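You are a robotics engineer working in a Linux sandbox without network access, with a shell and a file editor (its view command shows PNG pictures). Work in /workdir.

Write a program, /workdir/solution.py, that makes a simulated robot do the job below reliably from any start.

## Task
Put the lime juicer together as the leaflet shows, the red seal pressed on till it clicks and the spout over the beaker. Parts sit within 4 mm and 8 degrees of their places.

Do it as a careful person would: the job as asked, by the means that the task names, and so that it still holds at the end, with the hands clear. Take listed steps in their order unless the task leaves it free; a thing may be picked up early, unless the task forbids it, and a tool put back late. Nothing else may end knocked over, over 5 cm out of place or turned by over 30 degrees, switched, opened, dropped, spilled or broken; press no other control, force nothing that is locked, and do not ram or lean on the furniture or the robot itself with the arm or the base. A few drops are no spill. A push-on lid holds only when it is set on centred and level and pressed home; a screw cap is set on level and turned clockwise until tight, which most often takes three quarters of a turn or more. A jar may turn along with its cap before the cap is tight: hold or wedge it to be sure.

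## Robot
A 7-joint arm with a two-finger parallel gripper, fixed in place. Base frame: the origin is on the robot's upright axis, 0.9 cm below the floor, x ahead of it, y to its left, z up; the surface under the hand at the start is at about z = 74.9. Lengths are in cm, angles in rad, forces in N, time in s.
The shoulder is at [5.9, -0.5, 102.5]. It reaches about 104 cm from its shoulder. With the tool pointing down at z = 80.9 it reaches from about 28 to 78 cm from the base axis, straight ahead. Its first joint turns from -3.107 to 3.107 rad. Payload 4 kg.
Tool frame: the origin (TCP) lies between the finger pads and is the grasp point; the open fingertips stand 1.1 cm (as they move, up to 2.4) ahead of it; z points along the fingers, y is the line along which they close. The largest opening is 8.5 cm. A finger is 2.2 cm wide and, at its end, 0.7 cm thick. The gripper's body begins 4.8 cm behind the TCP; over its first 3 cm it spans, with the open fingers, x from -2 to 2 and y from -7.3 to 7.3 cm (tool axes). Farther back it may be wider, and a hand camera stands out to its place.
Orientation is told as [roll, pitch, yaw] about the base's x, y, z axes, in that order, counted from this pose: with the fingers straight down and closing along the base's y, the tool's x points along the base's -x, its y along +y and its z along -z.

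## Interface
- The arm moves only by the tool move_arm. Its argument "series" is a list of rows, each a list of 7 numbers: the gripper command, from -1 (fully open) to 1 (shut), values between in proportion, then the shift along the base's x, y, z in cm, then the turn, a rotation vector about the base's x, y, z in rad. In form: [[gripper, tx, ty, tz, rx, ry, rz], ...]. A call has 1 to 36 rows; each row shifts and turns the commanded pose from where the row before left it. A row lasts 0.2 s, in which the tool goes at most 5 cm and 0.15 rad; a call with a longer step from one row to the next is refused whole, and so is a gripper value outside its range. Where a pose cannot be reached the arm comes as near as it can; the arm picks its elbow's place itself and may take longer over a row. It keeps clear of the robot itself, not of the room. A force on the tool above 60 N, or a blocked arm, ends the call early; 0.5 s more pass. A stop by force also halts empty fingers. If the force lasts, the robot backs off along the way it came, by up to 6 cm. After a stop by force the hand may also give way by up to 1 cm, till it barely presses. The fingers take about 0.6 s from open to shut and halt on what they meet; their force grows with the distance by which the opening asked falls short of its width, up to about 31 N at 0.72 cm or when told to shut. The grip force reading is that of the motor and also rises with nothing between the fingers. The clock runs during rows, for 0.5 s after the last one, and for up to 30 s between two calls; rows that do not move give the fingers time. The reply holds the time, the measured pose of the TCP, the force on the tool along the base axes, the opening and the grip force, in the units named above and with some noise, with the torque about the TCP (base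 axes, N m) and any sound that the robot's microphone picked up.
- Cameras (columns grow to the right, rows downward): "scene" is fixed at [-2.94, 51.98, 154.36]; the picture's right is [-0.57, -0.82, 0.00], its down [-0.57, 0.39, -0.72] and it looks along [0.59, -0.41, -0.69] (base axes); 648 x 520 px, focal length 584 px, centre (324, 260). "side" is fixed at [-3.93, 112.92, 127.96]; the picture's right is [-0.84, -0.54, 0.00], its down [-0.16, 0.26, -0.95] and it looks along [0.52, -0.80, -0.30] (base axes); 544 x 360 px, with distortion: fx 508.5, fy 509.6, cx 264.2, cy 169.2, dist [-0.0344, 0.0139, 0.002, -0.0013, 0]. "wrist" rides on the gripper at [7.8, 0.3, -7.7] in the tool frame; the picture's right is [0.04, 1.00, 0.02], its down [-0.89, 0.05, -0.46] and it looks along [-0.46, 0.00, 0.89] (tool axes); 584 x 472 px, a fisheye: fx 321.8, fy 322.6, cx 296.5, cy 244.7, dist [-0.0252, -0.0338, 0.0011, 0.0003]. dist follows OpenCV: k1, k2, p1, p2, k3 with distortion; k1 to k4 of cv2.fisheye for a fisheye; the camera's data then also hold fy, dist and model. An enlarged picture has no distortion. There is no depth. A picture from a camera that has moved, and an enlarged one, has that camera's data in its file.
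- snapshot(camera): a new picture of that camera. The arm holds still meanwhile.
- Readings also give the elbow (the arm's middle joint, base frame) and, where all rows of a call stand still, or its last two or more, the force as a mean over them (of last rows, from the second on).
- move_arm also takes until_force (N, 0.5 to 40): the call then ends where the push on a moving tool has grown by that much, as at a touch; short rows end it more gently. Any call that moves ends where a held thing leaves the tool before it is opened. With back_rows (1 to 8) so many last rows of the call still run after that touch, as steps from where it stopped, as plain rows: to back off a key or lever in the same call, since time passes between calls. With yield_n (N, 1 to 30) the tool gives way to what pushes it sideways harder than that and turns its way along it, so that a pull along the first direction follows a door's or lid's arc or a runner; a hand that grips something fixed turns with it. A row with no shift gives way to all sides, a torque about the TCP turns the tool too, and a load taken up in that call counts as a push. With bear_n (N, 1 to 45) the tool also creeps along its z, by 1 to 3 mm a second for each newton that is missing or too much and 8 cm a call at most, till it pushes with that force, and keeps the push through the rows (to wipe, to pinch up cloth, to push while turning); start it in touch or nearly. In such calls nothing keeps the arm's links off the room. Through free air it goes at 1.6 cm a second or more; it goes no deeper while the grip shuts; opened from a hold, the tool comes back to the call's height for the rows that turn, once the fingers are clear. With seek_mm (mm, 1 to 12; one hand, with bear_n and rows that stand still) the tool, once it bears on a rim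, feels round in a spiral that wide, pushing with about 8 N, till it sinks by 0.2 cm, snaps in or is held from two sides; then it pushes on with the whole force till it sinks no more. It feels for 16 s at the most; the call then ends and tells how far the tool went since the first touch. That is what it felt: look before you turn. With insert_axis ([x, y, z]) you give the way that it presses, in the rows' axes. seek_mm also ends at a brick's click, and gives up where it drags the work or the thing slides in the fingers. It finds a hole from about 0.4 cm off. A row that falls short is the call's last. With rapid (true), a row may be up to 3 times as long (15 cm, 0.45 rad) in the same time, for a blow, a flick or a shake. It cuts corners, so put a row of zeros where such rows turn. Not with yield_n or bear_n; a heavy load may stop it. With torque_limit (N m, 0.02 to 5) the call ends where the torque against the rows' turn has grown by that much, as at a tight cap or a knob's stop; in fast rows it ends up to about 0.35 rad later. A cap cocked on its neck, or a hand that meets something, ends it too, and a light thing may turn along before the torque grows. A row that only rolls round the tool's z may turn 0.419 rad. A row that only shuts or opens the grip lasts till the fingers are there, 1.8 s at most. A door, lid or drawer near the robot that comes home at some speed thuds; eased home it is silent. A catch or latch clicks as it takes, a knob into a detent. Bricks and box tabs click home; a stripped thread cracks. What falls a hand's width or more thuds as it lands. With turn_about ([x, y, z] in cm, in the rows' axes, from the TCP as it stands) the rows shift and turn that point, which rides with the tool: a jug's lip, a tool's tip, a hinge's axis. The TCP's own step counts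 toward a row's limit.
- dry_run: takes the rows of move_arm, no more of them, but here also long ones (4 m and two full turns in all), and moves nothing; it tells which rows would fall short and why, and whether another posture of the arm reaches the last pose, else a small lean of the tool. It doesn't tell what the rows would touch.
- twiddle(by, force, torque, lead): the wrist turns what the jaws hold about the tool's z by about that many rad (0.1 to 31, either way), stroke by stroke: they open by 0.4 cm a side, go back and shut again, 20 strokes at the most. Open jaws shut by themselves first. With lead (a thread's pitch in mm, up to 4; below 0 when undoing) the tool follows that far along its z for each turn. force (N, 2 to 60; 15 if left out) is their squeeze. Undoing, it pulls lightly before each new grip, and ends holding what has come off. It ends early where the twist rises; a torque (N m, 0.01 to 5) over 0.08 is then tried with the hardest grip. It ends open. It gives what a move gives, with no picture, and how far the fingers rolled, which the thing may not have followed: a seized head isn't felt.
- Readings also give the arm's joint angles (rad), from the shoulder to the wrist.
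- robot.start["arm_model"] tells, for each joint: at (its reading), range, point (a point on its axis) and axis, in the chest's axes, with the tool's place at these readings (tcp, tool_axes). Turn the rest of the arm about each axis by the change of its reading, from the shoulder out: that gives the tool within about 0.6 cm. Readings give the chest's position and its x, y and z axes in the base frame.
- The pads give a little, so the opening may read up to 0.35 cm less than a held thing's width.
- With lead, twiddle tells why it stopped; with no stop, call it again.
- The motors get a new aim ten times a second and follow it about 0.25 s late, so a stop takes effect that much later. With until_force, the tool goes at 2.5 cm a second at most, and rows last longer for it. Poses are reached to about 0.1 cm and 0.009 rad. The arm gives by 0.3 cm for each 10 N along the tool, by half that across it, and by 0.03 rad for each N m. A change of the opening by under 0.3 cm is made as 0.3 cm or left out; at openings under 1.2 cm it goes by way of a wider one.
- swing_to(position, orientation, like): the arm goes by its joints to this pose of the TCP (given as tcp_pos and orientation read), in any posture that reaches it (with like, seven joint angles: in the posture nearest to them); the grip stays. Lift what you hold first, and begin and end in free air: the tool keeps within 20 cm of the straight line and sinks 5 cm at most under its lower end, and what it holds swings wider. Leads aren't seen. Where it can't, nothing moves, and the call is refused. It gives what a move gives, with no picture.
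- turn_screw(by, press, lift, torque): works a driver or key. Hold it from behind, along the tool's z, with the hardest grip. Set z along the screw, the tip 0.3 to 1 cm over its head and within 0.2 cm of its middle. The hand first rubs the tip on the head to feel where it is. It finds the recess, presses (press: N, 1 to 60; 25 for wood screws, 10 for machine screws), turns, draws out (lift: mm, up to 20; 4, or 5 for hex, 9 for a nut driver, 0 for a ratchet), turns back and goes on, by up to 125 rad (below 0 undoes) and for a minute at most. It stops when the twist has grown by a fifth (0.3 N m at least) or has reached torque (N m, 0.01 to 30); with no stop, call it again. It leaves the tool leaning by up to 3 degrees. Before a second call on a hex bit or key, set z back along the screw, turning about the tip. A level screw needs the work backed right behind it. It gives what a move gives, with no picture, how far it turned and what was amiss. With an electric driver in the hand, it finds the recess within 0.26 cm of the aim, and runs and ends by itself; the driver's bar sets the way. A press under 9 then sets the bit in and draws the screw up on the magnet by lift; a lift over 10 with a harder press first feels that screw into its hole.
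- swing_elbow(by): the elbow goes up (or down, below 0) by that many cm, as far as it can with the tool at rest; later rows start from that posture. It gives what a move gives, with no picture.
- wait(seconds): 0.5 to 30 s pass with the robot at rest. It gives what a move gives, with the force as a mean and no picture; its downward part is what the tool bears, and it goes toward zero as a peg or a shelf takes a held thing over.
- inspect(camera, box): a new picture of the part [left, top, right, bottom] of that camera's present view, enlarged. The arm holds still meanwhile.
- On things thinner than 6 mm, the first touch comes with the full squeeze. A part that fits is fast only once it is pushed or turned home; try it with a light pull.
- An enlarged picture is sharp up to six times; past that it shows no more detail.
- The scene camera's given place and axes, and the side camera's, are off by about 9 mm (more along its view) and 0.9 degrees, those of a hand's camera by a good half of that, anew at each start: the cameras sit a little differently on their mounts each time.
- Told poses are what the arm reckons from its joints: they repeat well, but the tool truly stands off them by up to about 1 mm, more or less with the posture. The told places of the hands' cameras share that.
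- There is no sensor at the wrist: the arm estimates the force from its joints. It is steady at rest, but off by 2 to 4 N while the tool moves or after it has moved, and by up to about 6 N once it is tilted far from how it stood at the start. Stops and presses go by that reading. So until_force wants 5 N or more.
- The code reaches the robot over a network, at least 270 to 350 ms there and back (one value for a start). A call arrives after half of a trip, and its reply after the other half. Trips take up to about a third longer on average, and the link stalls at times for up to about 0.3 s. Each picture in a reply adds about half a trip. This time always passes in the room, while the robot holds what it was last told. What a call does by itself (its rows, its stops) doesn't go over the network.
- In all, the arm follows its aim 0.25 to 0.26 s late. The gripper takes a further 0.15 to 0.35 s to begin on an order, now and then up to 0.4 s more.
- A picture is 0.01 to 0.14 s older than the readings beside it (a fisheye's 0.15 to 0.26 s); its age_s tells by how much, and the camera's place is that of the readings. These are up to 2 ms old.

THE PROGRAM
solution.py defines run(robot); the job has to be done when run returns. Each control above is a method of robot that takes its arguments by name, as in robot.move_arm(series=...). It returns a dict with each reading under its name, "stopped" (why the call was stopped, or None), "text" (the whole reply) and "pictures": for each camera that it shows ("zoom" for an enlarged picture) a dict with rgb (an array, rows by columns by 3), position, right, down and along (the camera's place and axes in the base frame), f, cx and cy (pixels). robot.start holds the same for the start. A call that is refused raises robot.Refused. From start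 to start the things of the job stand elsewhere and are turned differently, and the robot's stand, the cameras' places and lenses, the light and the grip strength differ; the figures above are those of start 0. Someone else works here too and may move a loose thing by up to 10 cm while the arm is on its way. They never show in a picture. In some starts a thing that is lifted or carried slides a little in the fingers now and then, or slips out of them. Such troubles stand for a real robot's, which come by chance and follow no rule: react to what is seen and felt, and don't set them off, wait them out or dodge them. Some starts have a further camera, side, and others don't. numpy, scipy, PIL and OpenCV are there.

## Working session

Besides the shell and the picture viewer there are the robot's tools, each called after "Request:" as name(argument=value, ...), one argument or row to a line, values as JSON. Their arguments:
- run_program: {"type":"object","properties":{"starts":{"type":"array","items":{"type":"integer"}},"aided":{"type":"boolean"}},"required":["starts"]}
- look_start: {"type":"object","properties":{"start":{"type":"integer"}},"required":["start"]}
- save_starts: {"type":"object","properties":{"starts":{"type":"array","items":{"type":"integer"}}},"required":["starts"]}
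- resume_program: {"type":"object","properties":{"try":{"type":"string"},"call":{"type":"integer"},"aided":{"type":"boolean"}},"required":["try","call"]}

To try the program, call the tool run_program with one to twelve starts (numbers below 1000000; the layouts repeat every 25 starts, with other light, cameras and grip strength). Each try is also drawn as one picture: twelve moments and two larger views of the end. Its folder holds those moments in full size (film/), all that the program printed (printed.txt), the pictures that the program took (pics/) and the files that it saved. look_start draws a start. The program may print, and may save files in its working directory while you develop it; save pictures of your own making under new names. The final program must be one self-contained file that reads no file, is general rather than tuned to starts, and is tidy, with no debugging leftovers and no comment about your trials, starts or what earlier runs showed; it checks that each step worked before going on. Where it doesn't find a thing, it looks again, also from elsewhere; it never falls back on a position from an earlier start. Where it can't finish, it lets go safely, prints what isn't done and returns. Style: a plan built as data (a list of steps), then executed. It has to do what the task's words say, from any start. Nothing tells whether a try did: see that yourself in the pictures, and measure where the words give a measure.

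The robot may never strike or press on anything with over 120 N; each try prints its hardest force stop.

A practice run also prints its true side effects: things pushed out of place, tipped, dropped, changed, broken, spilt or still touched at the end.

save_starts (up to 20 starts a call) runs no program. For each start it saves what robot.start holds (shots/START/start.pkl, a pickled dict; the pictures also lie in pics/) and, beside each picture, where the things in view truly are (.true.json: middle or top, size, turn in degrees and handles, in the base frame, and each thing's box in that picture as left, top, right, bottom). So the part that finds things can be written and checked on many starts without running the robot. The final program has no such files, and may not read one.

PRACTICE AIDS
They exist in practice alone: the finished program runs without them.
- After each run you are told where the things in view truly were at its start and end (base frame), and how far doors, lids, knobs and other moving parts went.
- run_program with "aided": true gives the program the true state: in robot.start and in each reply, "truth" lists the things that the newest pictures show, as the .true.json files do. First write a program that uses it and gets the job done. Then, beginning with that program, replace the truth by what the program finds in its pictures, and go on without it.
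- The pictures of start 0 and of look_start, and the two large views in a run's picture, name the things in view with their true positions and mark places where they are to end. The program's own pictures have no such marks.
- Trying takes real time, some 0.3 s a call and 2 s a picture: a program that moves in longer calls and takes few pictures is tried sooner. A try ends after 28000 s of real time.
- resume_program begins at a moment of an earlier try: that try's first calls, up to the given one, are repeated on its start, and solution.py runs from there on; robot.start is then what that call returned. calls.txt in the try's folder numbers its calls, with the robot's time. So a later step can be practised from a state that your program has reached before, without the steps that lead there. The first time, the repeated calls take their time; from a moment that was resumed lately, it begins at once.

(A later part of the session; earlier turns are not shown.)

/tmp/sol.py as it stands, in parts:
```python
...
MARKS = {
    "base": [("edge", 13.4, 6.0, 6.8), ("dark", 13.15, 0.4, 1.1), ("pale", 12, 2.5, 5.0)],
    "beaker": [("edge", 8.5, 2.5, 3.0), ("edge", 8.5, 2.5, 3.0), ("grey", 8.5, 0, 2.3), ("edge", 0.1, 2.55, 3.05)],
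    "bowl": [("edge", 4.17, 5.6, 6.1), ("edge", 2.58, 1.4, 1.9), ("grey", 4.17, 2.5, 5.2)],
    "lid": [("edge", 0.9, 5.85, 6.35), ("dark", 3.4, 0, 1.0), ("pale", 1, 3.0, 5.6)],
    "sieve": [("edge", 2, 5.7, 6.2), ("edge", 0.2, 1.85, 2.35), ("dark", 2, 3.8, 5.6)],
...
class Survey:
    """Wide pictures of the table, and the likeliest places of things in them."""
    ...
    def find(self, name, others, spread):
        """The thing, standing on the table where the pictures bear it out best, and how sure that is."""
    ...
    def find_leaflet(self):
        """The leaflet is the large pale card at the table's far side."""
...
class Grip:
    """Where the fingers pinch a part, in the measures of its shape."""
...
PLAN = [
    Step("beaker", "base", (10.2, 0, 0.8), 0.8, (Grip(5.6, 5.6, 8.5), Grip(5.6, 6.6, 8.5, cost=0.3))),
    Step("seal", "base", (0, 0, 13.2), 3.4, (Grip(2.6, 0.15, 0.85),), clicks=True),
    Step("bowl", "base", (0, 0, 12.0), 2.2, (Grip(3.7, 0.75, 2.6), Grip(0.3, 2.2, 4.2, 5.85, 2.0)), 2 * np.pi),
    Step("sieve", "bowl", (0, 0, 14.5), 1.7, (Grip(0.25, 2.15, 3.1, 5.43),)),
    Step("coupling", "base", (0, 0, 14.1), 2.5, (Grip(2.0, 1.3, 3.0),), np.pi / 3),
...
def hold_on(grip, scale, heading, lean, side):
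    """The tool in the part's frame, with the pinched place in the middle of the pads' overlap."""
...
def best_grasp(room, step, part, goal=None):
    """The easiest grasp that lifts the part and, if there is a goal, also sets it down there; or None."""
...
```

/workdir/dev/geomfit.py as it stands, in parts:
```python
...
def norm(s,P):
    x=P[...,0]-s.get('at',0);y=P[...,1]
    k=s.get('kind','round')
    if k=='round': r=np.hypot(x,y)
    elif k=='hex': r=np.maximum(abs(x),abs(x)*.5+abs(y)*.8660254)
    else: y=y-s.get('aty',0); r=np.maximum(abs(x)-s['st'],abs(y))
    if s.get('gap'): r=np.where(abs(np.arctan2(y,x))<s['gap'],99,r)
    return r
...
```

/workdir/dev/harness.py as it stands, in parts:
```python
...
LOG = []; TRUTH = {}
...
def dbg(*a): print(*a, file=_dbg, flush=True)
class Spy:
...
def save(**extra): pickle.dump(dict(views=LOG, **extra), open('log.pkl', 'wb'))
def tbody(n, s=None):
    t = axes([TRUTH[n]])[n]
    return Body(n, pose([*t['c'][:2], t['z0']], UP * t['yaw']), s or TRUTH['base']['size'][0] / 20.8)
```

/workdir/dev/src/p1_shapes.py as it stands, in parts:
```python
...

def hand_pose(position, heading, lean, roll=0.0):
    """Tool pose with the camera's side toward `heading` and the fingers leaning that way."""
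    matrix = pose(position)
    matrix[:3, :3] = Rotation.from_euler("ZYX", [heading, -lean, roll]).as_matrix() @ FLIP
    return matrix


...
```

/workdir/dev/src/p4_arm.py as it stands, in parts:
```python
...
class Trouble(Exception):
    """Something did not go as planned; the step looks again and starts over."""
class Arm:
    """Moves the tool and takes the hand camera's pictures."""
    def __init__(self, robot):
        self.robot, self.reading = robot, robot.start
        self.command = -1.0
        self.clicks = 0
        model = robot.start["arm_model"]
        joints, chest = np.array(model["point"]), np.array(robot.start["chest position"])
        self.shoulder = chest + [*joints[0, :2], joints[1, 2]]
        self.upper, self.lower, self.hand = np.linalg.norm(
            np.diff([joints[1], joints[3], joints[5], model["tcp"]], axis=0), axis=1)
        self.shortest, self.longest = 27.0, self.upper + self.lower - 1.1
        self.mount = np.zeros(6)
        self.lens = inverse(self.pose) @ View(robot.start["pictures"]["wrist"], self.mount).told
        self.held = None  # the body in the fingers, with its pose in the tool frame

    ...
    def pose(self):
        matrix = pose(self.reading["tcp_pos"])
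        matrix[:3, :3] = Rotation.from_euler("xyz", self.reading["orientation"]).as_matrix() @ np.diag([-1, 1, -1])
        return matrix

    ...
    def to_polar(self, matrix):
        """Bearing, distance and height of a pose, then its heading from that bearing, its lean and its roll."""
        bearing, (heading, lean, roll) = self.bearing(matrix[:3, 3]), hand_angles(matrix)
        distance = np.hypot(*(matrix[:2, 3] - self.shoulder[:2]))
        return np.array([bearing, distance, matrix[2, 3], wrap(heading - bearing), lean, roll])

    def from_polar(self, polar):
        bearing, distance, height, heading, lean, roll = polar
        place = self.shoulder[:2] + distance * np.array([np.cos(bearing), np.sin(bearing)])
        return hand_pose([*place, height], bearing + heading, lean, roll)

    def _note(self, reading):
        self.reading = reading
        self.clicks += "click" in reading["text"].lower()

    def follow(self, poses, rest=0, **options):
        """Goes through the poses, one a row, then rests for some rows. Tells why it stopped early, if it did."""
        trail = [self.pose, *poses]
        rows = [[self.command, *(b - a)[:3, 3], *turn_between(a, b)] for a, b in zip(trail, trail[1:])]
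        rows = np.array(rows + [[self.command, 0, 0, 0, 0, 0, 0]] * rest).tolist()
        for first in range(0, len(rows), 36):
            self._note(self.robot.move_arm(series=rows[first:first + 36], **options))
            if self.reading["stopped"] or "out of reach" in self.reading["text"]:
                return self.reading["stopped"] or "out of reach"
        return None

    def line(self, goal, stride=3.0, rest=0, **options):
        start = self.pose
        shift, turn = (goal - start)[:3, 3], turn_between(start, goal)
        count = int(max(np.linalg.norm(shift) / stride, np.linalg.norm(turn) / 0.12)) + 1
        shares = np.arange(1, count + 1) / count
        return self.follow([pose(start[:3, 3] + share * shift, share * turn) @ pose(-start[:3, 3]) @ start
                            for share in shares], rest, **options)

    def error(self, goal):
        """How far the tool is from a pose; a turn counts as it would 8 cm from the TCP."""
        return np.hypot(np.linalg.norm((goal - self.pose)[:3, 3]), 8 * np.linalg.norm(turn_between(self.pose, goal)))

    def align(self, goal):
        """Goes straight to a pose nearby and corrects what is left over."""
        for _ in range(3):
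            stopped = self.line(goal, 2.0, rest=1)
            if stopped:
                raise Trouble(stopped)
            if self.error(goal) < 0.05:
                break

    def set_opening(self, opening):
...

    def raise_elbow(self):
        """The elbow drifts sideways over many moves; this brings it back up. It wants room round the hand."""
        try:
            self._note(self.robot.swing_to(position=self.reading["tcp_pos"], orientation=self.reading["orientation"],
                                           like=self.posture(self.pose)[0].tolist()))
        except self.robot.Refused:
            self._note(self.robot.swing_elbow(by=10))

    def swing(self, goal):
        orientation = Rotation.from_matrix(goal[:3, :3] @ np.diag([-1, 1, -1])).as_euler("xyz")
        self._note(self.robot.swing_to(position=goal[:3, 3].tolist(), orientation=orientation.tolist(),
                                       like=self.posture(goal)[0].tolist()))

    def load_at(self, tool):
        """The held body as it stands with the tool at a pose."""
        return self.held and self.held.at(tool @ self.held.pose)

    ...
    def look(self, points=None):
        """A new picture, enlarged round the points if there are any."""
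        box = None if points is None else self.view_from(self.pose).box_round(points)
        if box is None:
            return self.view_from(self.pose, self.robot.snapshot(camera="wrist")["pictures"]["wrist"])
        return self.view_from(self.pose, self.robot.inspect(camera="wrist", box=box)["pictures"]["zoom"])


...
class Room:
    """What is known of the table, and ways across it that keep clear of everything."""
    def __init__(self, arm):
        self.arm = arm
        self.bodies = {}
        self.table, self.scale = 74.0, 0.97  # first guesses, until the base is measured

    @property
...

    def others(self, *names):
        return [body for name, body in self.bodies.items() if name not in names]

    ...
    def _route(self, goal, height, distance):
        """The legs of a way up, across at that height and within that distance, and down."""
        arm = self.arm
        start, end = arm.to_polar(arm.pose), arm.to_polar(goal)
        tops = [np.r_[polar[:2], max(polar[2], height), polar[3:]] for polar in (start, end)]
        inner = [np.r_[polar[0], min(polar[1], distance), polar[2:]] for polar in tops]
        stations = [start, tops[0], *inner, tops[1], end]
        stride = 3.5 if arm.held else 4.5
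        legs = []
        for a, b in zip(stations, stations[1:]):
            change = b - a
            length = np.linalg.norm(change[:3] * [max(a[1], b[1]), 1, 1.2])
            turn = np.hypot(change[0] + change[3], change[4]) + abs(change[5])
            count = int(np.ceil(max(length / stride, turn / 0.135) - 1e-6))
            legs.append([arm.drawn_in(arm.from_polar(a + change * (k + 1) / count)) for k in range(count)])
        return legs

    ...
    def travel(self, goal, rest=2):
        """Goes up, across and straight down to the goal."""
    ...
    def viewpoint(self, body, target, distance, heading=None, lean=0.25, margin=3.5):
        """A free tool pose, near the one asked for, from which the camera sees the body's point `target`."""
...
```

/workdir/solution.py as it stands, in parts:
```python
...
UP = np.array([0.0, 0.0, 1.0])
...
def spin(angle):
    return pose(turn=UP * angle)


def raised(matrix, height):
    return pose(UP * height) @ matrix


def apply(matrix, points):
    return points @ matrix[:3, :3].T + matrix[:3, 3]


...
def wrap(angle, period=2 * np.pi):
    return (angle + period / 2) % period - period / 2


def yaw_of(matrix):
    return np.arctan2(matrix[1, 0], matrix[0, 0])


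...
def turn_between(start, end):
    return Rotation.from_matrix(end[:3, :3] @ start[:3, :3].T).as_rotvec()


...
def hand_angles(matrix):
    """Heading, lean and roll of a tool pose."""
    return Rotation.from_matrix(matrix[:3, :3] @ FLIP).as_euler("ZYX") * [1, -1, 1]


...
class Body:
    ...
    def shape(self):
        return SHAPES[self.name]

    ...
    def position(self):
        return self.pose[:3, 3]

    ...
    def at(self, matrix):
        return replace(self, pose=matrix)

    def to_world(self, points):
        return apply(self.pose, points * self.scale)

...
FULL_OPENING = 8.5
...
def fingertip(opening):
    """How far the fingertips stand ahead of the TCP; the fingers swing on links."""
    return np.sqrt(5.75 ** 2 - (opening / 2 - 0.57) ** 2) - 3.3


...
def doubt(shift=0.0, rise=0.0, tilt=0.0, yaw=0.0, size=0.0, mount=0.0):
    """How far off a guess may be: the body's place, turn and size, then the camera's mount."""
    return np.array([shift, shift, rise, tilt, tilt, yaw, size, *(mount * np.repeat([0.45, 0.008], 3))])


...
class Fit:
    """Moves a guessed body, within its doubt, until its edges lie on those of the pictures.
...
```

```bash
cd /workdir && cat > dev/src/p6_job.py <<'EOF'


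# ---------------------------------------------------------------- looking

OVERVIEWS = [(0.75, 44, 0.4), (0.35, 57, 0.55), (0, 40, 0.3), (-0.35, 57, 0.55), (-0.8, 50, 0.45)]  # bearing, distance, lean
BASE_VIEWS = [(36, 0, 0.3), (30, -1, 0.55), (17, -2, 0.1), (17, 0, -0.05), (19, 1, 0.55), (30, 2, 0)]  # distance, heading, lean
LEAST_MATCH = 0.33


class Eyes:
    """Keeps the room's bodies up to date."""

    def __init__(self, room):
        self.room, self.arm = room, room.arm
        self.calibrated = False
        self.rounds = 0

    def fit(self, name, views, spread):
        return Fit(self.room.bodies[name], views, spread, self.room.others(name))

    def look_at(self, body, distance, heading=None, lean=0.25, target=None):
        self.room.travel(self.room.viewpoint(body, body.middle if target is None else target, distance, heading, lean))
        return self.arm.look(body.points)

    def overview(self):
        """Wide pictures of the whole table, each time from somewhat different places."""
        arm = self.arm
        aside = (0, 0.17, -0.17)[self.rounds % 3]
        self.rounds += 1
        poses = [arm.from_polar([bearing + aside, distance, 114, 0, lean, 0]) for bearing, distance, lean in OVERVIEWS]
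        views = []
        for matrix in poses if arm.pose[1, 3] > 0 else poses[::-1]:
            self.room.travel(matrix)
            arm.raise_elbow()
            views.append(arm.look())
        return views

    def calibrate(self):
        """Measures the camera's mount, the table's height and the juicer's size on the base."""
        room, views = self.room, []
        for distance, heading, lean in BASE_VIEWS:
            base = room.bodies["base"]
            views.append(self.look_at(base, distance, heading, lean, base.to_world(11 * UP)))
            if self.fit("base", views[-1:], doubt(0.6, 0.6, 0, 0.05, 0.02)).match < 0.45:
                raise Trouble("the base is not where it was")
            self.arm.raise_elbow()
        for spread in (doubt(0.5, 0.6, 0, 0.05, 0.03, 1.0), doubt(0.1, 0.1, 0, 0.01, 0.005, 0.2)):
            fit = self.fit("base", views, spread)
            if fit.worst < 0.4:
                raise Trouble("the pictures of the base do not agree")
            self.arm.mount += fit.mount_change
            room.bodies["base"] = fit.body
        room.table, room.scale = fit.body.position[2], fit.body.scale
        self.calibrated = True

    def survey(self):
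        """Finds the leaflet, the base and all loose parts."""
        room = self.room
        survey = Survey(self.overview(), room)
        if not self.calibrated:
            room.bodies = {"leaflet": survey.find_leaflet()[1]}
            sureness, base = survey.find("base", [], doubt(1.0, 0.7, 0, 0.15, 0.03, 0.5))
            if sureness < 0.45:
                raise Trouble("the base is not found")
            room.bodies["base"] = base
            self.calibrate()
        room.bodies["leaflet"] = survey.find_leaflet()[1]
        loose = [name for name in MARKS if name not in room.stack]
        for name in loose:
            room.bodies.pop(name, None)
        for name in loose:
            sureness, body = survey.find(name, room.others(), doubt(0.3, yaw=0.15))
            if sureness > 0.4:
                room.bodies[name] = body

    def locate(self, name, views, spread):
        """Measures a thing anew; what sits on the base goes with it."""
        fit = self.fit(name, views, spread)
        if fit.worst < LEAST_MATCH:
            raise Trouble(f"the {name} is not where it was")
        self.room.update(fit.body)
        return fit.body

    def measure_held(self, grip):
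        """Measures how the held part sits between the pads, along which it may slide and pivot."""
        arm = self.arm
        view = arm.look(arm.load_at(arm.pose).points)
        pinch = apply(view.tool, UP * (fingertip(arm.opening) - (grip.high - grip.low) / 2))
        fit = Fit(view.held, [view], doubt((0.2, 0.04), 0.25, (0.012, 0.06), 0.04), self.room.others(),
                  pose(pinch, UP * hand_angles(view.tool)[0]))
        if fit.match < LEAST_MATCH:
            raise Trouble(f"the {arm.held.name} has shifted in the fingers")
        arm.held = fit.body.at(inverse(view.tool) @ fit.body.pose)


# ---------------------------------------------------------------- the job


class Job:
    def __init__(self, robot):
        self.arm = Arm(robot)
        self.room = Room(self.arm)
        self.eyes = Eyes(self.room)

    def seat(self, step):
        """The pose in which the part belongs: between the base's axis and that of what it sits on."""
        base, below = self.room.bodies["base"], self.room.bodies[step.onto]
        shift = (below.position - base.position) * [0.6, 0.6, 0]
        return pose(base.to_world(np.array(step.seat)) + shift, UP * yaw_of(base.pose))

    def tool_for(self, goal):
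        return goal @ inverse(self.arm.held.pose)

    def ease(self, goal):
        """Goes straight to a pose, stopping at a touch."""
        stopped = self.arm.line(goal, 1.0, until_force=9)
        if stopped:
            raise Trouble(stopped)

    def pick(self, step, grasp, view):
        arm, room = self.arm, self.room
        part, hold = room.bodies[step.part], spin(grasp.pick.turn) @ grasp.hold
        above = part.height - grasp.grip.low + 1.0
        room.travel(raised(part.pose @ hold, above + 3))
        part = self.eyes.locate(part.name, [view, arm.look(part.points)], doubt(0.1, 0.05, yaw=0.03))
        arm.set_opening(grasp.pick.opening)
        arm.align(raised(part.pose @ hold, above))
        self.ease(raised(part.pose @ hold, 0.2))
        arm.align(part.pose @ hold)
        arm.set_opening(0)
        if abs(arm.opening - grasp.grip.width * part.scale) > 0.45 or arm.opening < 0.15:
            raise Trouble(f"the fingers missed the {part.name}")
        arm.held = room.bodies.pop(part.name).at(inverse(arm.pose) @ part.pose)
        arm.line(raised(arm.pose, 1.5), 0.5)

    def lower(self, goal):
        """Lowers the held part gently until it touches; tells how far above the goal it stopped."""
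        self.arm.line(self.tool_for(raised(goal, -0.1)), 0.15, rest=1, until_force=6)
        return self.arm.load_at(self.arm.pose).position[2] - goal[2, 3]

    def insert(self, step, grasp):
        arm, room, eyes = self.arm, self.room, self.eyes
        goal = self.seat(step) @ spin(grasp.place.turn)
        room.travel(self.tool_for(raised(goal, room.skyline + 3 - goal[2, 3])))
        for height in (step.depth + 1.0, step.depth + 0.5):
            eyes.measure_held(grasp.grip)
            eyes.locate("base", [arm.look(room.bodies["base"].points)], doubt(0.1, 0.03, yaw=0.005))
            goal = self.seat(step) @ spin(grasp.place.turn)
            self.ease(self.tool_for(raised(goal, height)))
        arm.align(self.tool_for(raised(goal, step.depth + 0.5)))
        short = self.lower(goal)
        if short > 0.8 and step.part == "cone":
            arm.line(raised(arm.pose, 1.0), 0.5)
            goal = goal @ spin(step.period)
            arm.align(self.tool_for(raised(goal, step.depth + 0.5)))
            short = self.lower(goal)
        self.release(grasp.place.opening)

    def release(self, opening):
        arm = self.arm
        part = arm.load_at(arm.pose)
        self.room.bodies[part.name], arm.held = part, None
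        arm.set_opening(opening)
        arm.line(raised(arm.pose, part.top + 5 - arm.pose[2, 3]), 1.5, rest=2)

    def press(self, step):
        """Presses the seal home with the fingertips on both sides of the shaft."""
        arm, part = self.arm, self.room.bodies[step.part]
        grip = Grip(1.5, 0.9, 1.0)
        heading, lean, _ = hand_angles(arm.pose)
        tool = pose(self.seat(step)[:3, 3]) @ hold_on(grip, part.scale, heading, 0, 0)
        arm.set_opening(grip.width * part.scale)
        arm.align(raised(tool, 3.2))
        self.ease(raised(tool, 1.0))
        arm.align(raised(tool, 1.0))
        before = arm.clicks
        for depth in np.arange(0, 1.6, 0.2):
            arm.line(raised(tool, -depth), 0.15, rest=2)
            if arm.clicks > before:
                break
        arm.line(raised(tool, 5), 1.0, rest=2)

    def check_seat(self, step):
        arm, room, eyes = self.arm, self.room, self.eyes
        arm.set_opening(FULL_OPENING)
        part = room.bodies[step.part]
        views = [arm.look(part.points), eyes.look_at(part, 20, lean=0.6)]
        eyes.locate("base", [arm.look(room.bodies["base"].points)], doubt(0.1, 0.03, yaw=0.01))
        part = eyes.locate(part.name, views, doubt(0.15, 0.3, 0.05, 0.1))
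        room.stack.append(part.name)

    def carry_out(self, step):
        room, eyes = self.room, self.eyes
        part = room.bodies[step.part]
        self.arm.raise_elbow()
        view = eyes.look_at(part, 22)
        self.arm.raise_elbow()
        part = eyes.locate(part.name, [view], doubt(0.4, yaw=0.2))
        grasp = best_grasp(room, step, part, self.seat(step))
        self.pick(step, grasp, view)
        self.insert(step, grasp)
        if step.clicks:
            self.press(step)
        self.check_seat(step)


def run(robot):
    job = Job(robot)
    for _ in range(3):
        try:
            job.eyes.survey()
            break
        except Trouble as trouble:
            print(trouble)
    for step in PLAN:
        job.carry_out(step)
EOF
python - <<'EOF'
p='/workdir/dev/src/p4_arm.py'; s=open(p).read()
s=s.replace('''        self.bodies = {}
''','''        self.bodies = {}
        self.stack = ["base"]  # and what sits on it
''')
s=s.replace('''    def others(self''','''    def update(self, body):
        """Takes over a new measurement; what sits on the base moves with it."""
        change = body.pose @ inverse(self.bodies[body.name].pose)
        for name in self.stack if body.name == "base" else [body.name]:
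            self.bodies[name] = self.bodies[name].at(change @ self.bodies[name].pose)

    def others(self''')
a=s.index('    def raise_elbow('); b=s.index('    def load_at(')
s=s[:a]+'''    def raise_elbow(self):
        """The elbow drifts sideways over many moves; this brings it back up. It wants room round the hand."""
        posture = self.posture(self.pose)[0]
        if abs(wrap(posture - self.reading["joint angles"])).max() < 0.45:
            return
        try:
            self._note(self.robot.swing_to(position=self.reading["tcp_pos"], orientation=self.reading["orientation"],
                                           like=posture.tolist()))
        except self.robot.Refused:
            self._note(self.robot.swing_elbow(by=10))

'''+s[b:]
open(p,'w').write(s)
EOF
cat > dev/trace.py <<'EOF'
import traceback
def _d(a, b):
    w = np.degrees(turn_between(a, b))
    return '%s rot %s' % ((b - a)[:3, 3], w.round(1))
def _vs_truth(b):
    if b.name not in TRUTH or b.name == 'leaflet': return ''
    t = tbody(b.name, 1); r = b.shape.repeat
    return ' | vs truth %s' % (b.position - t.position) + (' yaw %.1f' % np.degrees(wrap(yaw_of(b.pose) - yaw_of(t.pose), r)) if r else '')
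_fit = Fit.__init__
def fit_init(self, guess, views, *a, **k):
    _fit(self, guess, views, *a, **k)
    f = sys._getframe(1); names = []
    while f and len(names) < 3: names.append(f.f_code.co_name); f = f.f_back
    if 'find' in names: return
    dbg('FIT', guess.name, '<'.join(n for n in names if n not in ('fit', 'w')), 'views', [v.index for v in views], 'm %.2f/%.2f n %d' % (self.match, self.worst, self.seen), 'd', _d(guess.pose, self.body.pose), _vs_truth(self.body))
    for v in views: LOG[v.index].setdefault('fits', []).append((guess.name, self.body.pose, self.body.scale, guess.pose))
Fit.__init__ = fit_init
def traced(owner, name, show=None):
    f = getattr(owner, name) if owner else globals()[name]
    def w(*a, **k):
        if not show: dbg('>>', name, *[getattr(x, 'part', '') for x in a[1:2]], 'cpu %.0f' % time.process_time())
        r = f(*a, **k)
        if show: dbg('>>', name, show(a, r))
        return r
    if owner: setattr(owner, name, w)
    else: globals()[name] = w
for _n in ('carry_out', 'pick', 'insert', 'release', 'press', 'check_seat', 'relay', 'recover', 'set_aside'):
    if hasattr(Job, _n): traced(Job, _n)
traced(Eyes, 'survey')
traced(Job, 'lower', lambda a, r: r)
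traced(Survey, 'find', lambda a, r: '%s %.2f %s' % (a[1], r[0], r[1] and (str(r[1].position) + _vs_truth(r[1]))))
traced(None, 'best_grasp', lambda a, g: g and 'cost %.2f %s lean %.2f pick %s place %s' % (g.cost, g.grip, hand_angles(g.hold)[1], np.array([*vars(g.pick).values()]), np.array([*vars(g.place).values()])))
def _tinit(self, *a):
    Exception.__init__(self, *a); dbg('!! TROUBLE', *a)
Trouble.__init__ = _tinit
_run = run
def run(robot):
    spy = Spy(robot)
    try: _run(spy)
    except Exception:
        dbg(traceback.format_exc()); print(traceback.format_exc()[-400:])
    save(truth=dict(TRUTH)); dbg('END cpu %.0f' % time.process_time())
    for t in TRUTH.values(): dbg('T', t)
EOF
cat > build.sh <<'EOF'
#!/bin/sh
cd /workdir
if [ "$1" = final ]; then cat dev/src/p*.py > solution.py; else cat dev/src/p*.py dev/harness.py dev/trace.py $1 > solution.py; fi
python -m py_compile solution.py && wc -l solution.py
EOF
chmod +x build.sh && ./build.sh
```

```text
1474 solution.py
```

Request:
run_program(
  starts=[113],
  aided=true,
)

```text
start 113: the program ran to its end; ended at 110 s after 44 calls; force stops 0; side effects: juicer beaker is still touched; juicer motor is still touched; picture: runs/011_start113/film.png
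truly, at the start (base frame, cm): juicer base middle [56.9, -5.3, 82.7], turned -104.0 degrees; juice beaker middle [72.0, -7.4, 78.8], turned -19.0 degrees; juice bowl middle [67.1, 25.0, 76.8], turned 131.0 degrees; pulp sieve middle [59.8, -27.4, 76.2], turned 144.0 degrees; drive coupling middle [72.4, -1.4, 76.3], turned 121.0 degrees; reamer cone middle [40.4, -0.7, 76.9], turned -114.0 degrees; splash guard middle [39.5, -17.9, 77.1], turned 28.0 degrees; juicer lid middle [44.4, 30.6, 76.4], turned 157.0 degrees; shaft seal middle [51.0, 15.4, 75.2], turned 62.0 degrees
truly, at the end (base frame, cm): juicer base middle [56.9, -5.3, 82.7], turned -104.0 degrees; juice beaker middle [55.3, -11.6, 84.4], turned 148.0 degrees; juice bowl middle [67.1, 25.0, 76.8], turned 131.0 degrees; pulp sieve middle [59.8, -27.4, 76.2], turned 144.0 degrees; drive coupling middle [72.4, -1.4, 76.3], turned 121.0 degrees; reamer cone middle [40.4, -0.7, 76.9], turned -114.0 degrees; splash guard middle [39.5, -17.9, 77.1], turned 28.0 degrees; juicer lid middle [44.4, 30.6, 76.4], turned 157.0 degrees; shaft seal middle [51.0, 15.4, 75.2], turned 62.0 degrees
  r = f(*a, **k)
  File "solution.py", line 1326, in insert
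    self.ease(self.tool_for(raised(goal, height)))
    ~~~~~~~~~^^^^^^^^^^^^^^^^^^^^^^^^^^^^^^^^^^^^^
  File "solution.py", line 1295, in ease
    raise Trouble(stopped)
<run_path>.Trouble: stopped in row 16: the force on the tool changed by as much as was asked; the commanded pose now lies on the row's line, as far along as the tool got
```

```bash
cd /workdir && cut -c1-230 runs/011_start113/debug.txt | grep -v '^T ' | sed -n '8,75p'
```

```text
>> find base 0.71 [58.06 -1.97 74.23] | vs truth [ 0.32 -0.07 -0.47] yaw 0.5
   #11 move_ 13  t 24.3 [ 61.07  -2.16 110.33] F [-0.5 -0.5 -0.9] w 8.51 q3 -0.084
FIT base calibrate<survey views [5] m 0.76/0.76 n 594 d [ 0.41 -0.31 -0.04] rot [0.  0.  0.6]  | vs truth [ 0.73 -0.38 -0.51] yaw 1.1
   #13 move_ 9  t 27.8 [ 55.13   1.35 104.04] F [-0.8  1.2 -0. ] w 8.51 q3 0.426
FIT base calibrate<survey views [6] m 0.81/0.81 n 474 d [-0.06 -0.84  0.18] rot [0.  0.  0.6]  | vs truth [ 0.25 -0.91 -0.29] yaw 1.2
   #15 move_ 15  t 32.5 [58.38 -1.43 92.02] F [ 0.6 -1.1 -1.7] w 8.51 q3 0.517
FIT base calibrate<survey views [7] m 0.68/0.69 n 543 d [-1.03 -0.37  0.01] rot [0. 0. 0.]  | vs truth [-0.71 -0.44 -0.46] yaw 0.6
   #17 swing 0  t 35.5 [58.39 -1.4  92.04] F [-0.1 -0.7 -0.4] w 8.51 q3 0.035
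   #18 move_ 23  t 41.0 [58.51 -2.   92.07] F [-0.8 -0.6 -1. ] w 8.51 q3 -0.473
FIT base calibrate<survey views [8] m 0.69/0.69 n 551 d [ 0.15 -0.4  -0.02] rot [0.  0.  0.3]  | vs truth [ 0.47 -0.47 -0.48] yaw 0.8
   #20 swing 0  t 43.9 [58.47 -1.99 92.1 ] F [-0.3 -0.8 -1.3] w 8.51 q3 -0.002
   #21 move_ 15  t 47.8 [55.36 -4.63 92.99] F [ 0.2 -1.8 -0.3] w 8.51 q3 -0.714
FIT base calibrate<survey views [9] m 0.74/0.74 n 466 d [0.37 0.28 0.24] rot [0.  0.  0.3]  | vs truth [ 0.69  0.21 -0.22] yaw 0.8
   #23 swing 0  t 51.4 [55.34 -4.61 92.99] F [-0.7 -2.1 -1.1] w 8.51 q3 0.009
   #24 move_ 14  t 55.0 [ 55.35   4.65 103.21] F [-1.4 -0.4 -0.8] w 8.51 q3 -0.061
FIT base calibrate<survey views [10] m 0.66/0.66 n 465 d [-0.32  0.7  -0.25] rot [ 0.   0.  -0.2]  | vs truth [-0.01  0.63 -0.71] yaw 0.3
FIT base calibrate<survey views [5, 6, 7, 8, 9, 10] m 0.74/0.69 n 3190 d [-0.4   0.01  0.49] rot [0.  0.  0.2]  | vs truth [-0.09 -0.06  0.03] yaw 0.7
FIT base calibrate<survey views [5, 6, 7, 8, 9, 10] m 0.76/0.71 n 3100 d [-0.    0.    0.01] rot [ 0.  0. -0.]  | vs truth [-0.09 -0.05  0.03] yaw 0.7
FIT leaflet find_leaflet<survey views [0, 1, 2, 3, 4] m 0.69/0.54 n 77 d [0.67 1.64 0.  ] rot [ 0.   0.  -3.3] 
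>> find beaker 0.65 [71.96 -7.25 74.73] | vs truth [-0.04  0.15  0.03]
>> find bowl 0.71 [68.17 23.83 74.73] | vs truth [-0.01  0.08  0.03] yaw -0.6
>> find lid 0.86 [44.33 30.58 74.73] | vs truth [-0.07 -0.02  0.03]
>> find sieve 0.79 [ 59.79 -27.27  74.73] | vs truth [-0.01  0.13  0.03]
>> find guard 0.63 [ 39.48 -17.89  74.73] | vs truth [-0.02  0.01  0.03]
>> find cone 0.70 [40.35 -0.67 74.73] | vs truth [-0.05  0.03  0.03] yaw 0.1
>> find coupling 0.74 [72.38 -1.2  74.73] | vs truth [-0.02  0.2   0.03] yaw 2.3
>> find seal 0.83 [51.03 15.46 74.73] | vs truth [0.03 0.06 0.03]
>> carry_out beaker cpu 18
   #26 move_ 12  t 69.4 [71.68 -7.64 90.62] F [-0.5 -1.8 -0.6] w 8.51 q3 0.058
FIT beaker locate<carry_out views [11] m 0.78/0.79 n 162 d [ 0.01 -0.13  0.  ] rot [0. 0. 0.]  | vs truth [-0.04  0.02  0.03]
>> best_grasp cost 1.05 Grip(width=5.6, low=5.6, high=8.5, offset=0.0, cost=0.0) lean -0.00 pick [0.41 4.71 7.4 ] place [0.65 4.71 7.4 ]
>> pick beaker cpu 18
   #28 move_ 18  t 75.0 [71.98 -7.41 88.76] F [-1.3  1.  -0.6] w 8.51 q3 0.365
FIT beaker locate<pick views [11, 12] m 0.71/0.67 n 318 d [0.   0.01 0.01] rot [0. 0. 0.]  | vs truth [-0.03  0.03  0.04]
   #30 move_ 6  t 78.3 [71.98 -7.41 88.78] F [-1.5  1.1 -0.2] w 7.44 q3 0.365
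   #31 move_ 3  t 79.7 [71.94 -7.32 85.74] F [-0.9  0.7  1.3] w 7.39 q3 0.356
   #32 move_ 2  t 81.0 [72.   -7.42 85.7 ] F [-1.   0.7  1.1] w 7.44 q3 0.356
   #33 move_ 2  t 82.3 [71.93 -7.33 85.82] F [-0.9  0.8  1.4] w 7.44 q3 0.358
   #34 move_ 4 {'until_force': 9} t 84.5 [71.98 -7.4  82.32] F [-0.8 -0.8 -0.4] w 7.39 q3 0.346
   #35 move_ 2  t 85.7 [71.99 -7.4  82.27] F [-0.8 -0.9 -0.7] w 7.39 q3 0.346
   #36 move_ 2  t 86.9 [71.95 -7.3  82.12] F [-0.8 -0.8 -1.7] w 7.44 q3 0.346
   #37 move_ 2  t 88.1 [71.99 -7.4  82.12] F [-0.4 -0.4 -1.2] w 7.44 q3 0.346
   #38 move_ 6  t 90.5 [71.99 -7.39 82.15] F [-0.5 -0.3 -1.3] w 5.28 q3 0.347
   #39 move_ 2  t 91.9 [71.99 -7.39 82.15] F [-0.5 -0.3 -1.4] w 5.28 q3 0.347
   #40 move_ 4  t 93.5 [71.98 -7.37 83.71] F [-0.2 -0.4 -2.2] w 5.28 q3 0.347
>> insert beaker cpu 19
   #41 move_ 34  t 101.7 [ 55.37 -11.51 101.06] F [ 0.1  0.1 -0.8] w 5.28 q3 -0.211
FIT beaker measure_held<insert views [13] m 0.79/0.81 n 86 d [ 0.03 -0.01 -0.  ] rot [-0.1 -0.5 -0. ]  | vs truth [0.05 0.03 0.09]
FIT base locate<insert views [14] m 0.75/0.75 n 634 d [-0.05 -0.02 -0.  ] rot [0.  0.  0.2]  | vs truth [-0.14 -0.08  0.03] yaw 0.8
   #44 move_ 17 {'until_force': 9} t 109.7 [ 55.3  -11.53  87.71] F [-2.8  1.   0.9] w 5.28 q3 -0.421 stopped in row 16: the force on the tool changed by as much as was asked; the commanded pose now lies on the row's line, as far 
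!! TROUBLE stopped in row 16: the force on the tool changed by as much as was asked; the commanded pose now lies on the row's line, as far along as the tool got
Traceback (most recent call last):
  File "solution.py", line 1470, in run
    try: _run(spy)
         ~~~~^^^^^
  File "solution.py", line 1393, in run
    job.carry_out(step)
    ~~~~~~~~~~~~~^^^^^^
  File "solution.py", line 1453, in w
    r = f(*a, **k)
  File "solution.py", line 1378, in carry_out
    self.insert(step, grasp)
    ~~~~~~~~~~~^^^^^^^^^^^^^
  File "solution.py", line 1453, in w
    r = f(*a, **k)
  File "solution.py", line 1326, in insert
    self.ease(self.tool_for(raised(goal, height)))
    ~~~~~~~~~^^^^^^^^^^^^^^^^^^^^^^^^^^^^^^^^^^^^^
```

View /workdir/runs/011_start113/film.png

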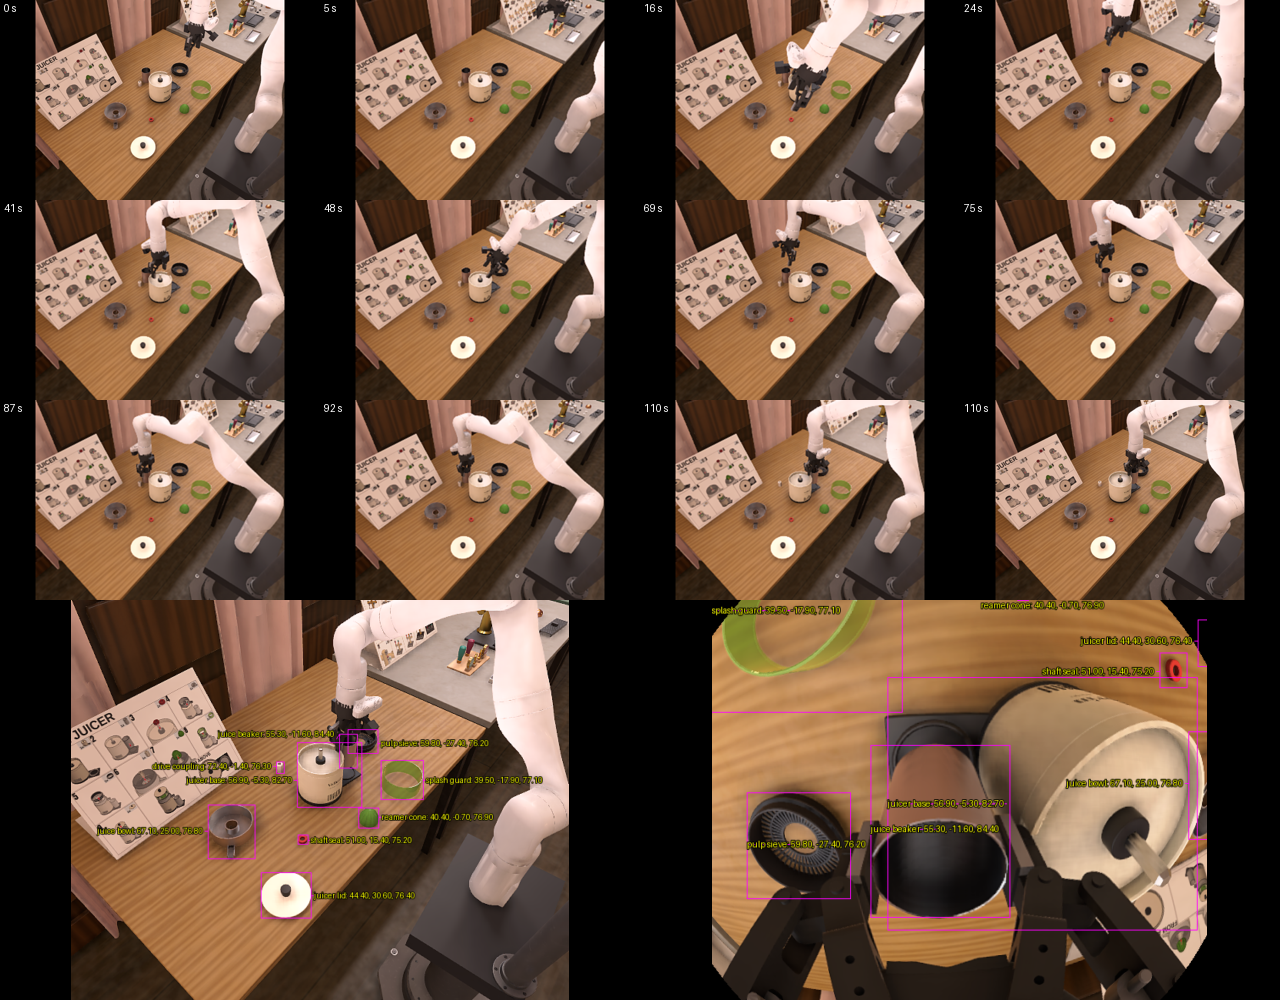

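```bash
cd /workdir && python - <<'EOF'
p='/workdir/dev/src/p6_job.py'; s=open(p).read()
s=s.replace('''        part, hold = room.bodies[step.part], spin(grasp.pick.turn) @ grasp.hold
''','''        part, hold = room.bodies[step.part], grasp.hold
        part.pose = part.pose @ spin(grasp.pick.turn)
''')
open(p,'w').write(s)
EOF
cat > dev/exp.py <<'EOF'
def run(robot):
    arm=Arm(robot); room=Room(arm)
    room.travel(arm.from_polar([0,55,105,0.3,0,0]))
    rng=np.random.default_rng(0); cum=np.zeros(3); p0=arm.pose
    def mv(d,n=1,rest=1,**k):
        nonlocal cum
        a=arm.pose; d=np.array(d,float); cum=cum+d
        arm._note(robot.move_arm(series=[[-1,*(d/n).tolist(),0,0,0]]*n+[[-1,0,0,0,0,0,0]]*rest,**k))
        dbg(d,n,rest,'got-ask',(arm.pose-a)[:3,3]-d,'cum err',(arm.pose-p0)[:3,3]-cum,(1000*turn_between(p0,arm.pose)).round(),k or '')
    mv([0,0,0]);mv([0,0,0],rest=8)
    for d in ([.03,0,0],[.03,0,0],[.03,0,0],[-.03,0,0],[-.03,0,0],[0,.05,0],[0,.05,0],[0,-.05,0],[0,-.05,0],[0,.05,0],[0,-.05,0],[0,.2,0],[0,-.2,0],[0,.2,0]): mv(d)
    mv([0,0,0],rest=8)
    for d in ([0,.2,0],[0,-.2,0],[0,.05,0],[0,-.05,0]): mv(d,rest=8)
    for i in range(3): mv([0,0,-1],3)
    for i in range(3): mv([0,0,-1],6,until_force=6)
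    mv([0,.05,-1],6);mv([0,-.05,-1],6);mv([.05,0,-1],6);mv([-.05,0,-1],6)
    for i in range(3): mv([0,0,1],3)
EOF
./build.sh dev/exp.py
```

```text
1492 solution.py
```

Request:
run_program(
  starts=[113],
  aided=true,
)

```text
start 113: the program ran to its end; ended at 65 s after 35 calls; force stops 0; side effects: none; picture: runs/012_start113/film.png
truly, at the start (base frame, cm): juicer base middle [56.9, -5.3, 82.7], turned -104.0 degrees; juice beaker middle [72.0, -7.4, 78.8], turned -19.0 degrees; juice bowl middle [67.1, 25.0, 76.8], turned 131.0 degrees; pulp sieve middle [59.8, -27.4, 76.2], turned 144.0 degrees; drive coupling middle [72.4, -1.4, 76.3], turned 121.0 degrees; reamer cone middle [40.4, -0.7, 76.9], turned -114.0 degrees; splash guard middle [39.5, -17.9, 77.1], turned 28.0 degrees; juicer lid middle [44.4, 30.6, 76.4], turned 157.0 degrees; shaft seal middle [51.0, 15.4, 75.2], turned 62.0 degrees
truly, at the end (base frame, cm): juicer base middle [56.9, -5.3, 82.7], turned -104.0 degrees; juice beaker middle [72.0, -7.4, 78.8], turned -19.0 degrees; juice bowl middle [67.1, 25.0, 76.8], turned 131.0 degrees; pulp sieve middle [59.8, -27.4, 76.2], turned 144.0 degrees; drive coupling middle [72.4, -1.4, 76.3], turned 121.0 degrees; reamer cone middle [40.4, -0.7, 76.9], turned -114.0 degrees; splash guard middle [39.5, -17.9, 77.1], turned 28.0 degrees; juicer lid middle [44.4, 30.6, 76.4], turned 157.0 degrees; shaft seal middle [51.0, 15.4, 75.2], turned 62.0 degrees; leaflet middle [93.7, 25.0, 88.7], turned -94.0 degrees
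```

```bash
cd /workdir && cat runs/012_start113/debug.txt
```

```text
[0. 0. 0.] 1 1 got-ask [ 0.    0.   -0.01] cum err [ 0.    0.   -0.01] [0. 0. 0.] 
[0. 0. 0.] 1 8 got-ask [0. 0. 0.] cum err [ 0.    0.   -0.01] [0. 0. 0.] 
[0.03 0.   0.  ] 1 1 got-ask [-0.03  0.    0.  ] cum err [-0.03  0.   -0.01] [0. 0. 0.] 
[0.03 0.   0.  ] 1 1 got-ask [-0.03  0.    0.  ] cum err [-0.06  0.   -0.01] [0. 0. 0.] 
[0.03 0.   0.  ] 1 1 got-ask [ 0.04  0.05 -0.04] cum err [-0.02  0.05 -0.05] [0. 0. 0.] 
[-0.03  0.    0.  ] 1 1 got-ask [ 0.03 -0.01  0.01] cum err [ 0.01  0.04 -0.04] [0. 0. 0.] 
[-0.03  0.    0.  ] 1 1 got-ask [-0.04 -0.05  0.  ] cum err [-0.03 -0.01 -0.04] [0. 0. 0.] 
[0.   0.05 0.  ] 1 1 got-ask [ 0.01 -0.05  0.  ] cum err [-0.02 -0.06 -0.04] [0. 0. 0.] 
[0.   0.05 0.  ] 1 1 got-ask [ 0.07  0.   -0.01] cum err [ 0.05 -0.06 -0.05] [0. 0. 0.] 
[ 0.   -0.05  0.  ] 1 1 got-ask [-0.03  0.07 -0.03] cum err [ 0.02  0.01 -0.08] [0. 0. 0.] 
[ 0.   -0.05  0.  ] 1 1 got-ask [-0.01  0.    0.  ] cum err [ 0.01  0.01 -0.08] [ 2.  1. -0.] 
[0.   0.05 0.  ] 1 1 got-ask [ 0.   -0.05 -0.01] cum err [ 0.01 -0.04 -0.09] [0. 0. 0.] 
[ 0.   -0.05  0.  ] 1 1 got-ask [0.   0.05 0.  ] cum err [ 0.01  0.01 -0.09] [0. 0. 0.] 
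[0.  0.2 0. ] 1 1 got-ask [ 0.04 -0.04 -0.01] cum err [ 0.05 -0.03 -0.1 ] [0. 0. 0.] 
[ 0.  -0.2  0. ] 1 1 got-ask [-0.04  0.03  0.  ] cum err [ 0.01  0.   -0.1 ] [0. 0. 0.] 
[0.  0.2 0. ] 1 1 got-ask [ 0.03 -0.02  0.01] cum err [ 0.04 -0.02 -0.09] [0. 0. 0.] 
[0. 0. 0.] 1 8 got-ask [ 0.    0.   -0.01] cum err [ 0.04 -0.02 -0.1 ] [0. 0. 0.] 
[0.  0.2 0. ] 1 8 got-ask [-0.06  0.02 -0.01] cum err [-0.02  0.   -0.11] [0. 0. 0.] 
[ 0.  -0.2  0. ] 1 8 got-ask [ 0.02 -0.01  0.01] cum err [ 0.   -0.01 -0.1 ] [0. 0. 0.] 
[0.   0.05 0.  ] 1 8 got-ask [ 0.01 -0.05  0.  ] cum err [ 0.01 -0.06 -0.1 ] [0. 0. 0.] 
[ 0.   -0.05  0.  ] 1 8 got-ask [-0.01  0.05  0.  ] cum err [ 0.   -0.01 -0.1 ] [0. 0. 0.] 
[ 0.  0. -1.] 3 1 got-ask [0.01 0.01 0.06] cum err [ 0.01  0.   -0.04] [0. 0. 0.] 
[ 0.  0. -1.] 3 1 got-ask [ 0.01 -0.02 -0.03] cum err [ 0.02 -0.02 -0.07] [0. 0. 0.] 
[ 0.  0. -1.] 3 1 got-ask [-0.03  0.03  0.02] cum err [-0.01  0.01 -0.05] [0. 0. 0.] 
[ 0.  0. -1.] 6 1 got-ask [ 0.   -0.01 -0.05] cum err [-0.01  0.   -0.1 ] [0. 0. 0.] {'until_force': 6}
[ 0.  0. -1.] 6 1 got-ask [-0.01 -0.02  0.01] cum err [-0.02 -0.02 -0.09] [-1.  2. -0.] {'until_force': 6}
[ 0.  0. -1.] 6 1 got-ask [ 0.03  0.   -0.03] cum err [ 0.01 -0.02 -0.12] [-1.  2. -0.] {'until_force': 6}
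[ 0.    0.05 -1.  ] 6 1 got-ask [-0.01  0.03  0.02] cum err [ 0.    0.01 -0.1 ] [0. 0. 0.] 
[ 0.   -0.05 -1.  ] 6 1 got-ask [-0.01  0.   -0.05] cum err [-0.01  0.01 -0.15] [-1.  2. -0.] 
[ 0.05  0.   -1.  ] 6 1 got-ask [-0.02 -0.01 -0.04] cum err [-0.03  0.   -0.19] [-1.  2. -0.] 
[-0.05  0.   -1.  ] 6 1 got-ask [ 0.05 -0.01  0.01] cum err [ 0.02 -0.01 -0.18] [0. 0. 0.] 
[0. 0. 1.] 3 1 got-ask [ 0.   -0.02  0.  ] cum err [ 0.02 -0.03 -0.18] [0. 0. 0.] 
[0. 0. 1.] 3 1 got-ask [-0.04  0.02  0.  ] cum err [-0.02 -0.01 -0.18] [0. 0. 0.] 
[0. 0. 1.] 3 1 got-ask [ 0.03 -0.02 -0.02] cum err [ 0.01 -0.03 -0.2 ] [0. 0. 0.] 
```

```bash
cd /workdir && python - <<'EOF'
p='/workdir/dev/src/p4_arm.py'; s=open(p).read()
s=s.replace('''        self.command = -1.0
''','''        self.aim, self.command = self.pose, -1.0
''')
s=s.replace('''        self.reading = reading
        self.clicks''','''        """Takes a reply. The joints stick a little, so a small miss corrects the aim only in part."""
        self.reading = reading
        self.aim = between(self.aim, self.pose, 0.3 if self.error(self.aim) < 0.15 else 1.0)
        self.clicks''')
s=s.replace('''        trail = [self.pose, *poses]
        rows = [[self.command, *(b - a)[:3, 3], *turn_between(a, b)] for a, b in zip(trail, trail[1:])]
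        rows = np.array(rows + [[self.command, 0, 0, 0, 0, 0, 0]] * rest).tolist()
        for first in range(0, len(rows), 36):
            self._note(self.robot.move_arm(series=rows[first:first + 36], **options))
''','''        poses = poses + [poses[-1] if poses else self.aim] * rest
        for first in range(0, len(poses), 36):
            trail = [self.aim, *poses[first:first + 36]]
            rows = [[self.command, *(b - a)[:3, 3], *turn_between(a, b)] for a, b in zip(trail, trail[1:])]
            self.aim = trail[-1]
            self._note(self.robot.move_arm(series=np.array(rows).tolist(), **options))
''')
a=s.index('        start = self.pose\n        shift, turn ='); b=s.index('    def error(')
s=s[:a]+'''        length, turn = np.linalg.norm([(goal - self.aim)[:3, 3], turn_between(self.aim, goal)], axis=1)
        count = int(max(length / stride, turn / 0.12)) + 1
        return self.follow([between(self.aim, goal, (k + 1) / count) for k in range(count)], rest, **options)

'''+s[b:]
s=s.replace("if self.error(goal) < 0.05:","if self.error(goal) < 0.1:")
s=s.replace("start, end = arm.to_polar(arm.pose), arm.to_polar(goal)","start, end = arm.to_polar(arm.aim), arm.to_polar(goal)")
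open(p,'w').write(s)
p='/workdir/dev/src/p1_shapes.py'; s=open(p).read()
s=s.replace('''def hand_pose(''','''def between(start, end, share):
    matrix = pose(turn=share * turn_between(start, end)) @ start
    matrix[:3, 3] = (start + share * (end - start))[:3, 3]
    return matrix


def hand_pose(''')
open(p,'w').write(s)
EOF
./build.sh
```

```text
1481 solution.py
```

Request:
run_program(
  starts=[113],
  aided=true,
)

```text
start 113: the program ran to its end; ended at 143 s after 63 calls; force stops 0; side effects: juicer seal is still touched; picture: runs/013_start113/film.png
truly, at the start (base frame, cm): juicer base middle [56.9, -5.3, 82.7], turned -104.0 degrees; juice beaker middle [72.0, -7.4, 78.8], turned -19.0 degrees; juice bowl middle [67.1, 25.0, 76.8], turned 131.0 degrees; pulp sieve middle [59.8, -27.4, 76.2], turned 144.0 degrees; drive coupling middle [72.4, -1.4, 76.3], turned 121.0 degrees; reamer cone middle [40.4, -0.7, 76.9], turned -114.0 degrees; splash guard middle [39.5, -17.9, 77.1], turned 28.0 degrees; juicer lid middle [44.4, 30.6, 76.4], turned 157.0 degrees; shaft seal middle [51.0, 15.4, 75.2], turned 62.0 degrees
truly, at the end (base frame, cm): juicer base middle [56.9, -5.3, 82.7], turned -104.0 degrees; juice beaker middle [55.4, -11.5, 79.8], turned -121.0 degrees; juice bowl middle [67.1, 25.0, 76.8], turned 131.0 degrees; pulp sieve middle [59.8, -27.4, 76.2], turned 144.0 degrees; drive coupling middle [72.4, -1.4, 76.3], turned 121.0 degrees; reamer cone middle [40.4, -0.7, 76.9], turned -114.0 degrees; splash guard middle [39.5, -17.9, 77.1], turned 28.0 degrees; juicer lid middle [44.4, 30.6, 76.4], turned 157.0 degrees; shaft seal middle [51.1, 15.4, 75.2], turned 62.0 degrees; leaflet middle [93.7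, 25.0, 88.7], turned -94.0 degrees
ep)
    ~~~~~~~~~~~~~^^^^^^
  File "solution.py", line 1460, in w
    r = f(*a, **k)
  File "solution.py", line 1384, in carry_out
    self.pick(step, grasp, view)
    ~~~~~~~~~^^^^^^^^^^^^^^^^^^^
  File "solution.py", line 1460, in w
    r = f(*a, **k)
  File "solution.py", line 1316, in pick
    raise Trouble(f"the fingers missed the {part.name}")
<run_path>.Trouble: the fingers missed the seal
```

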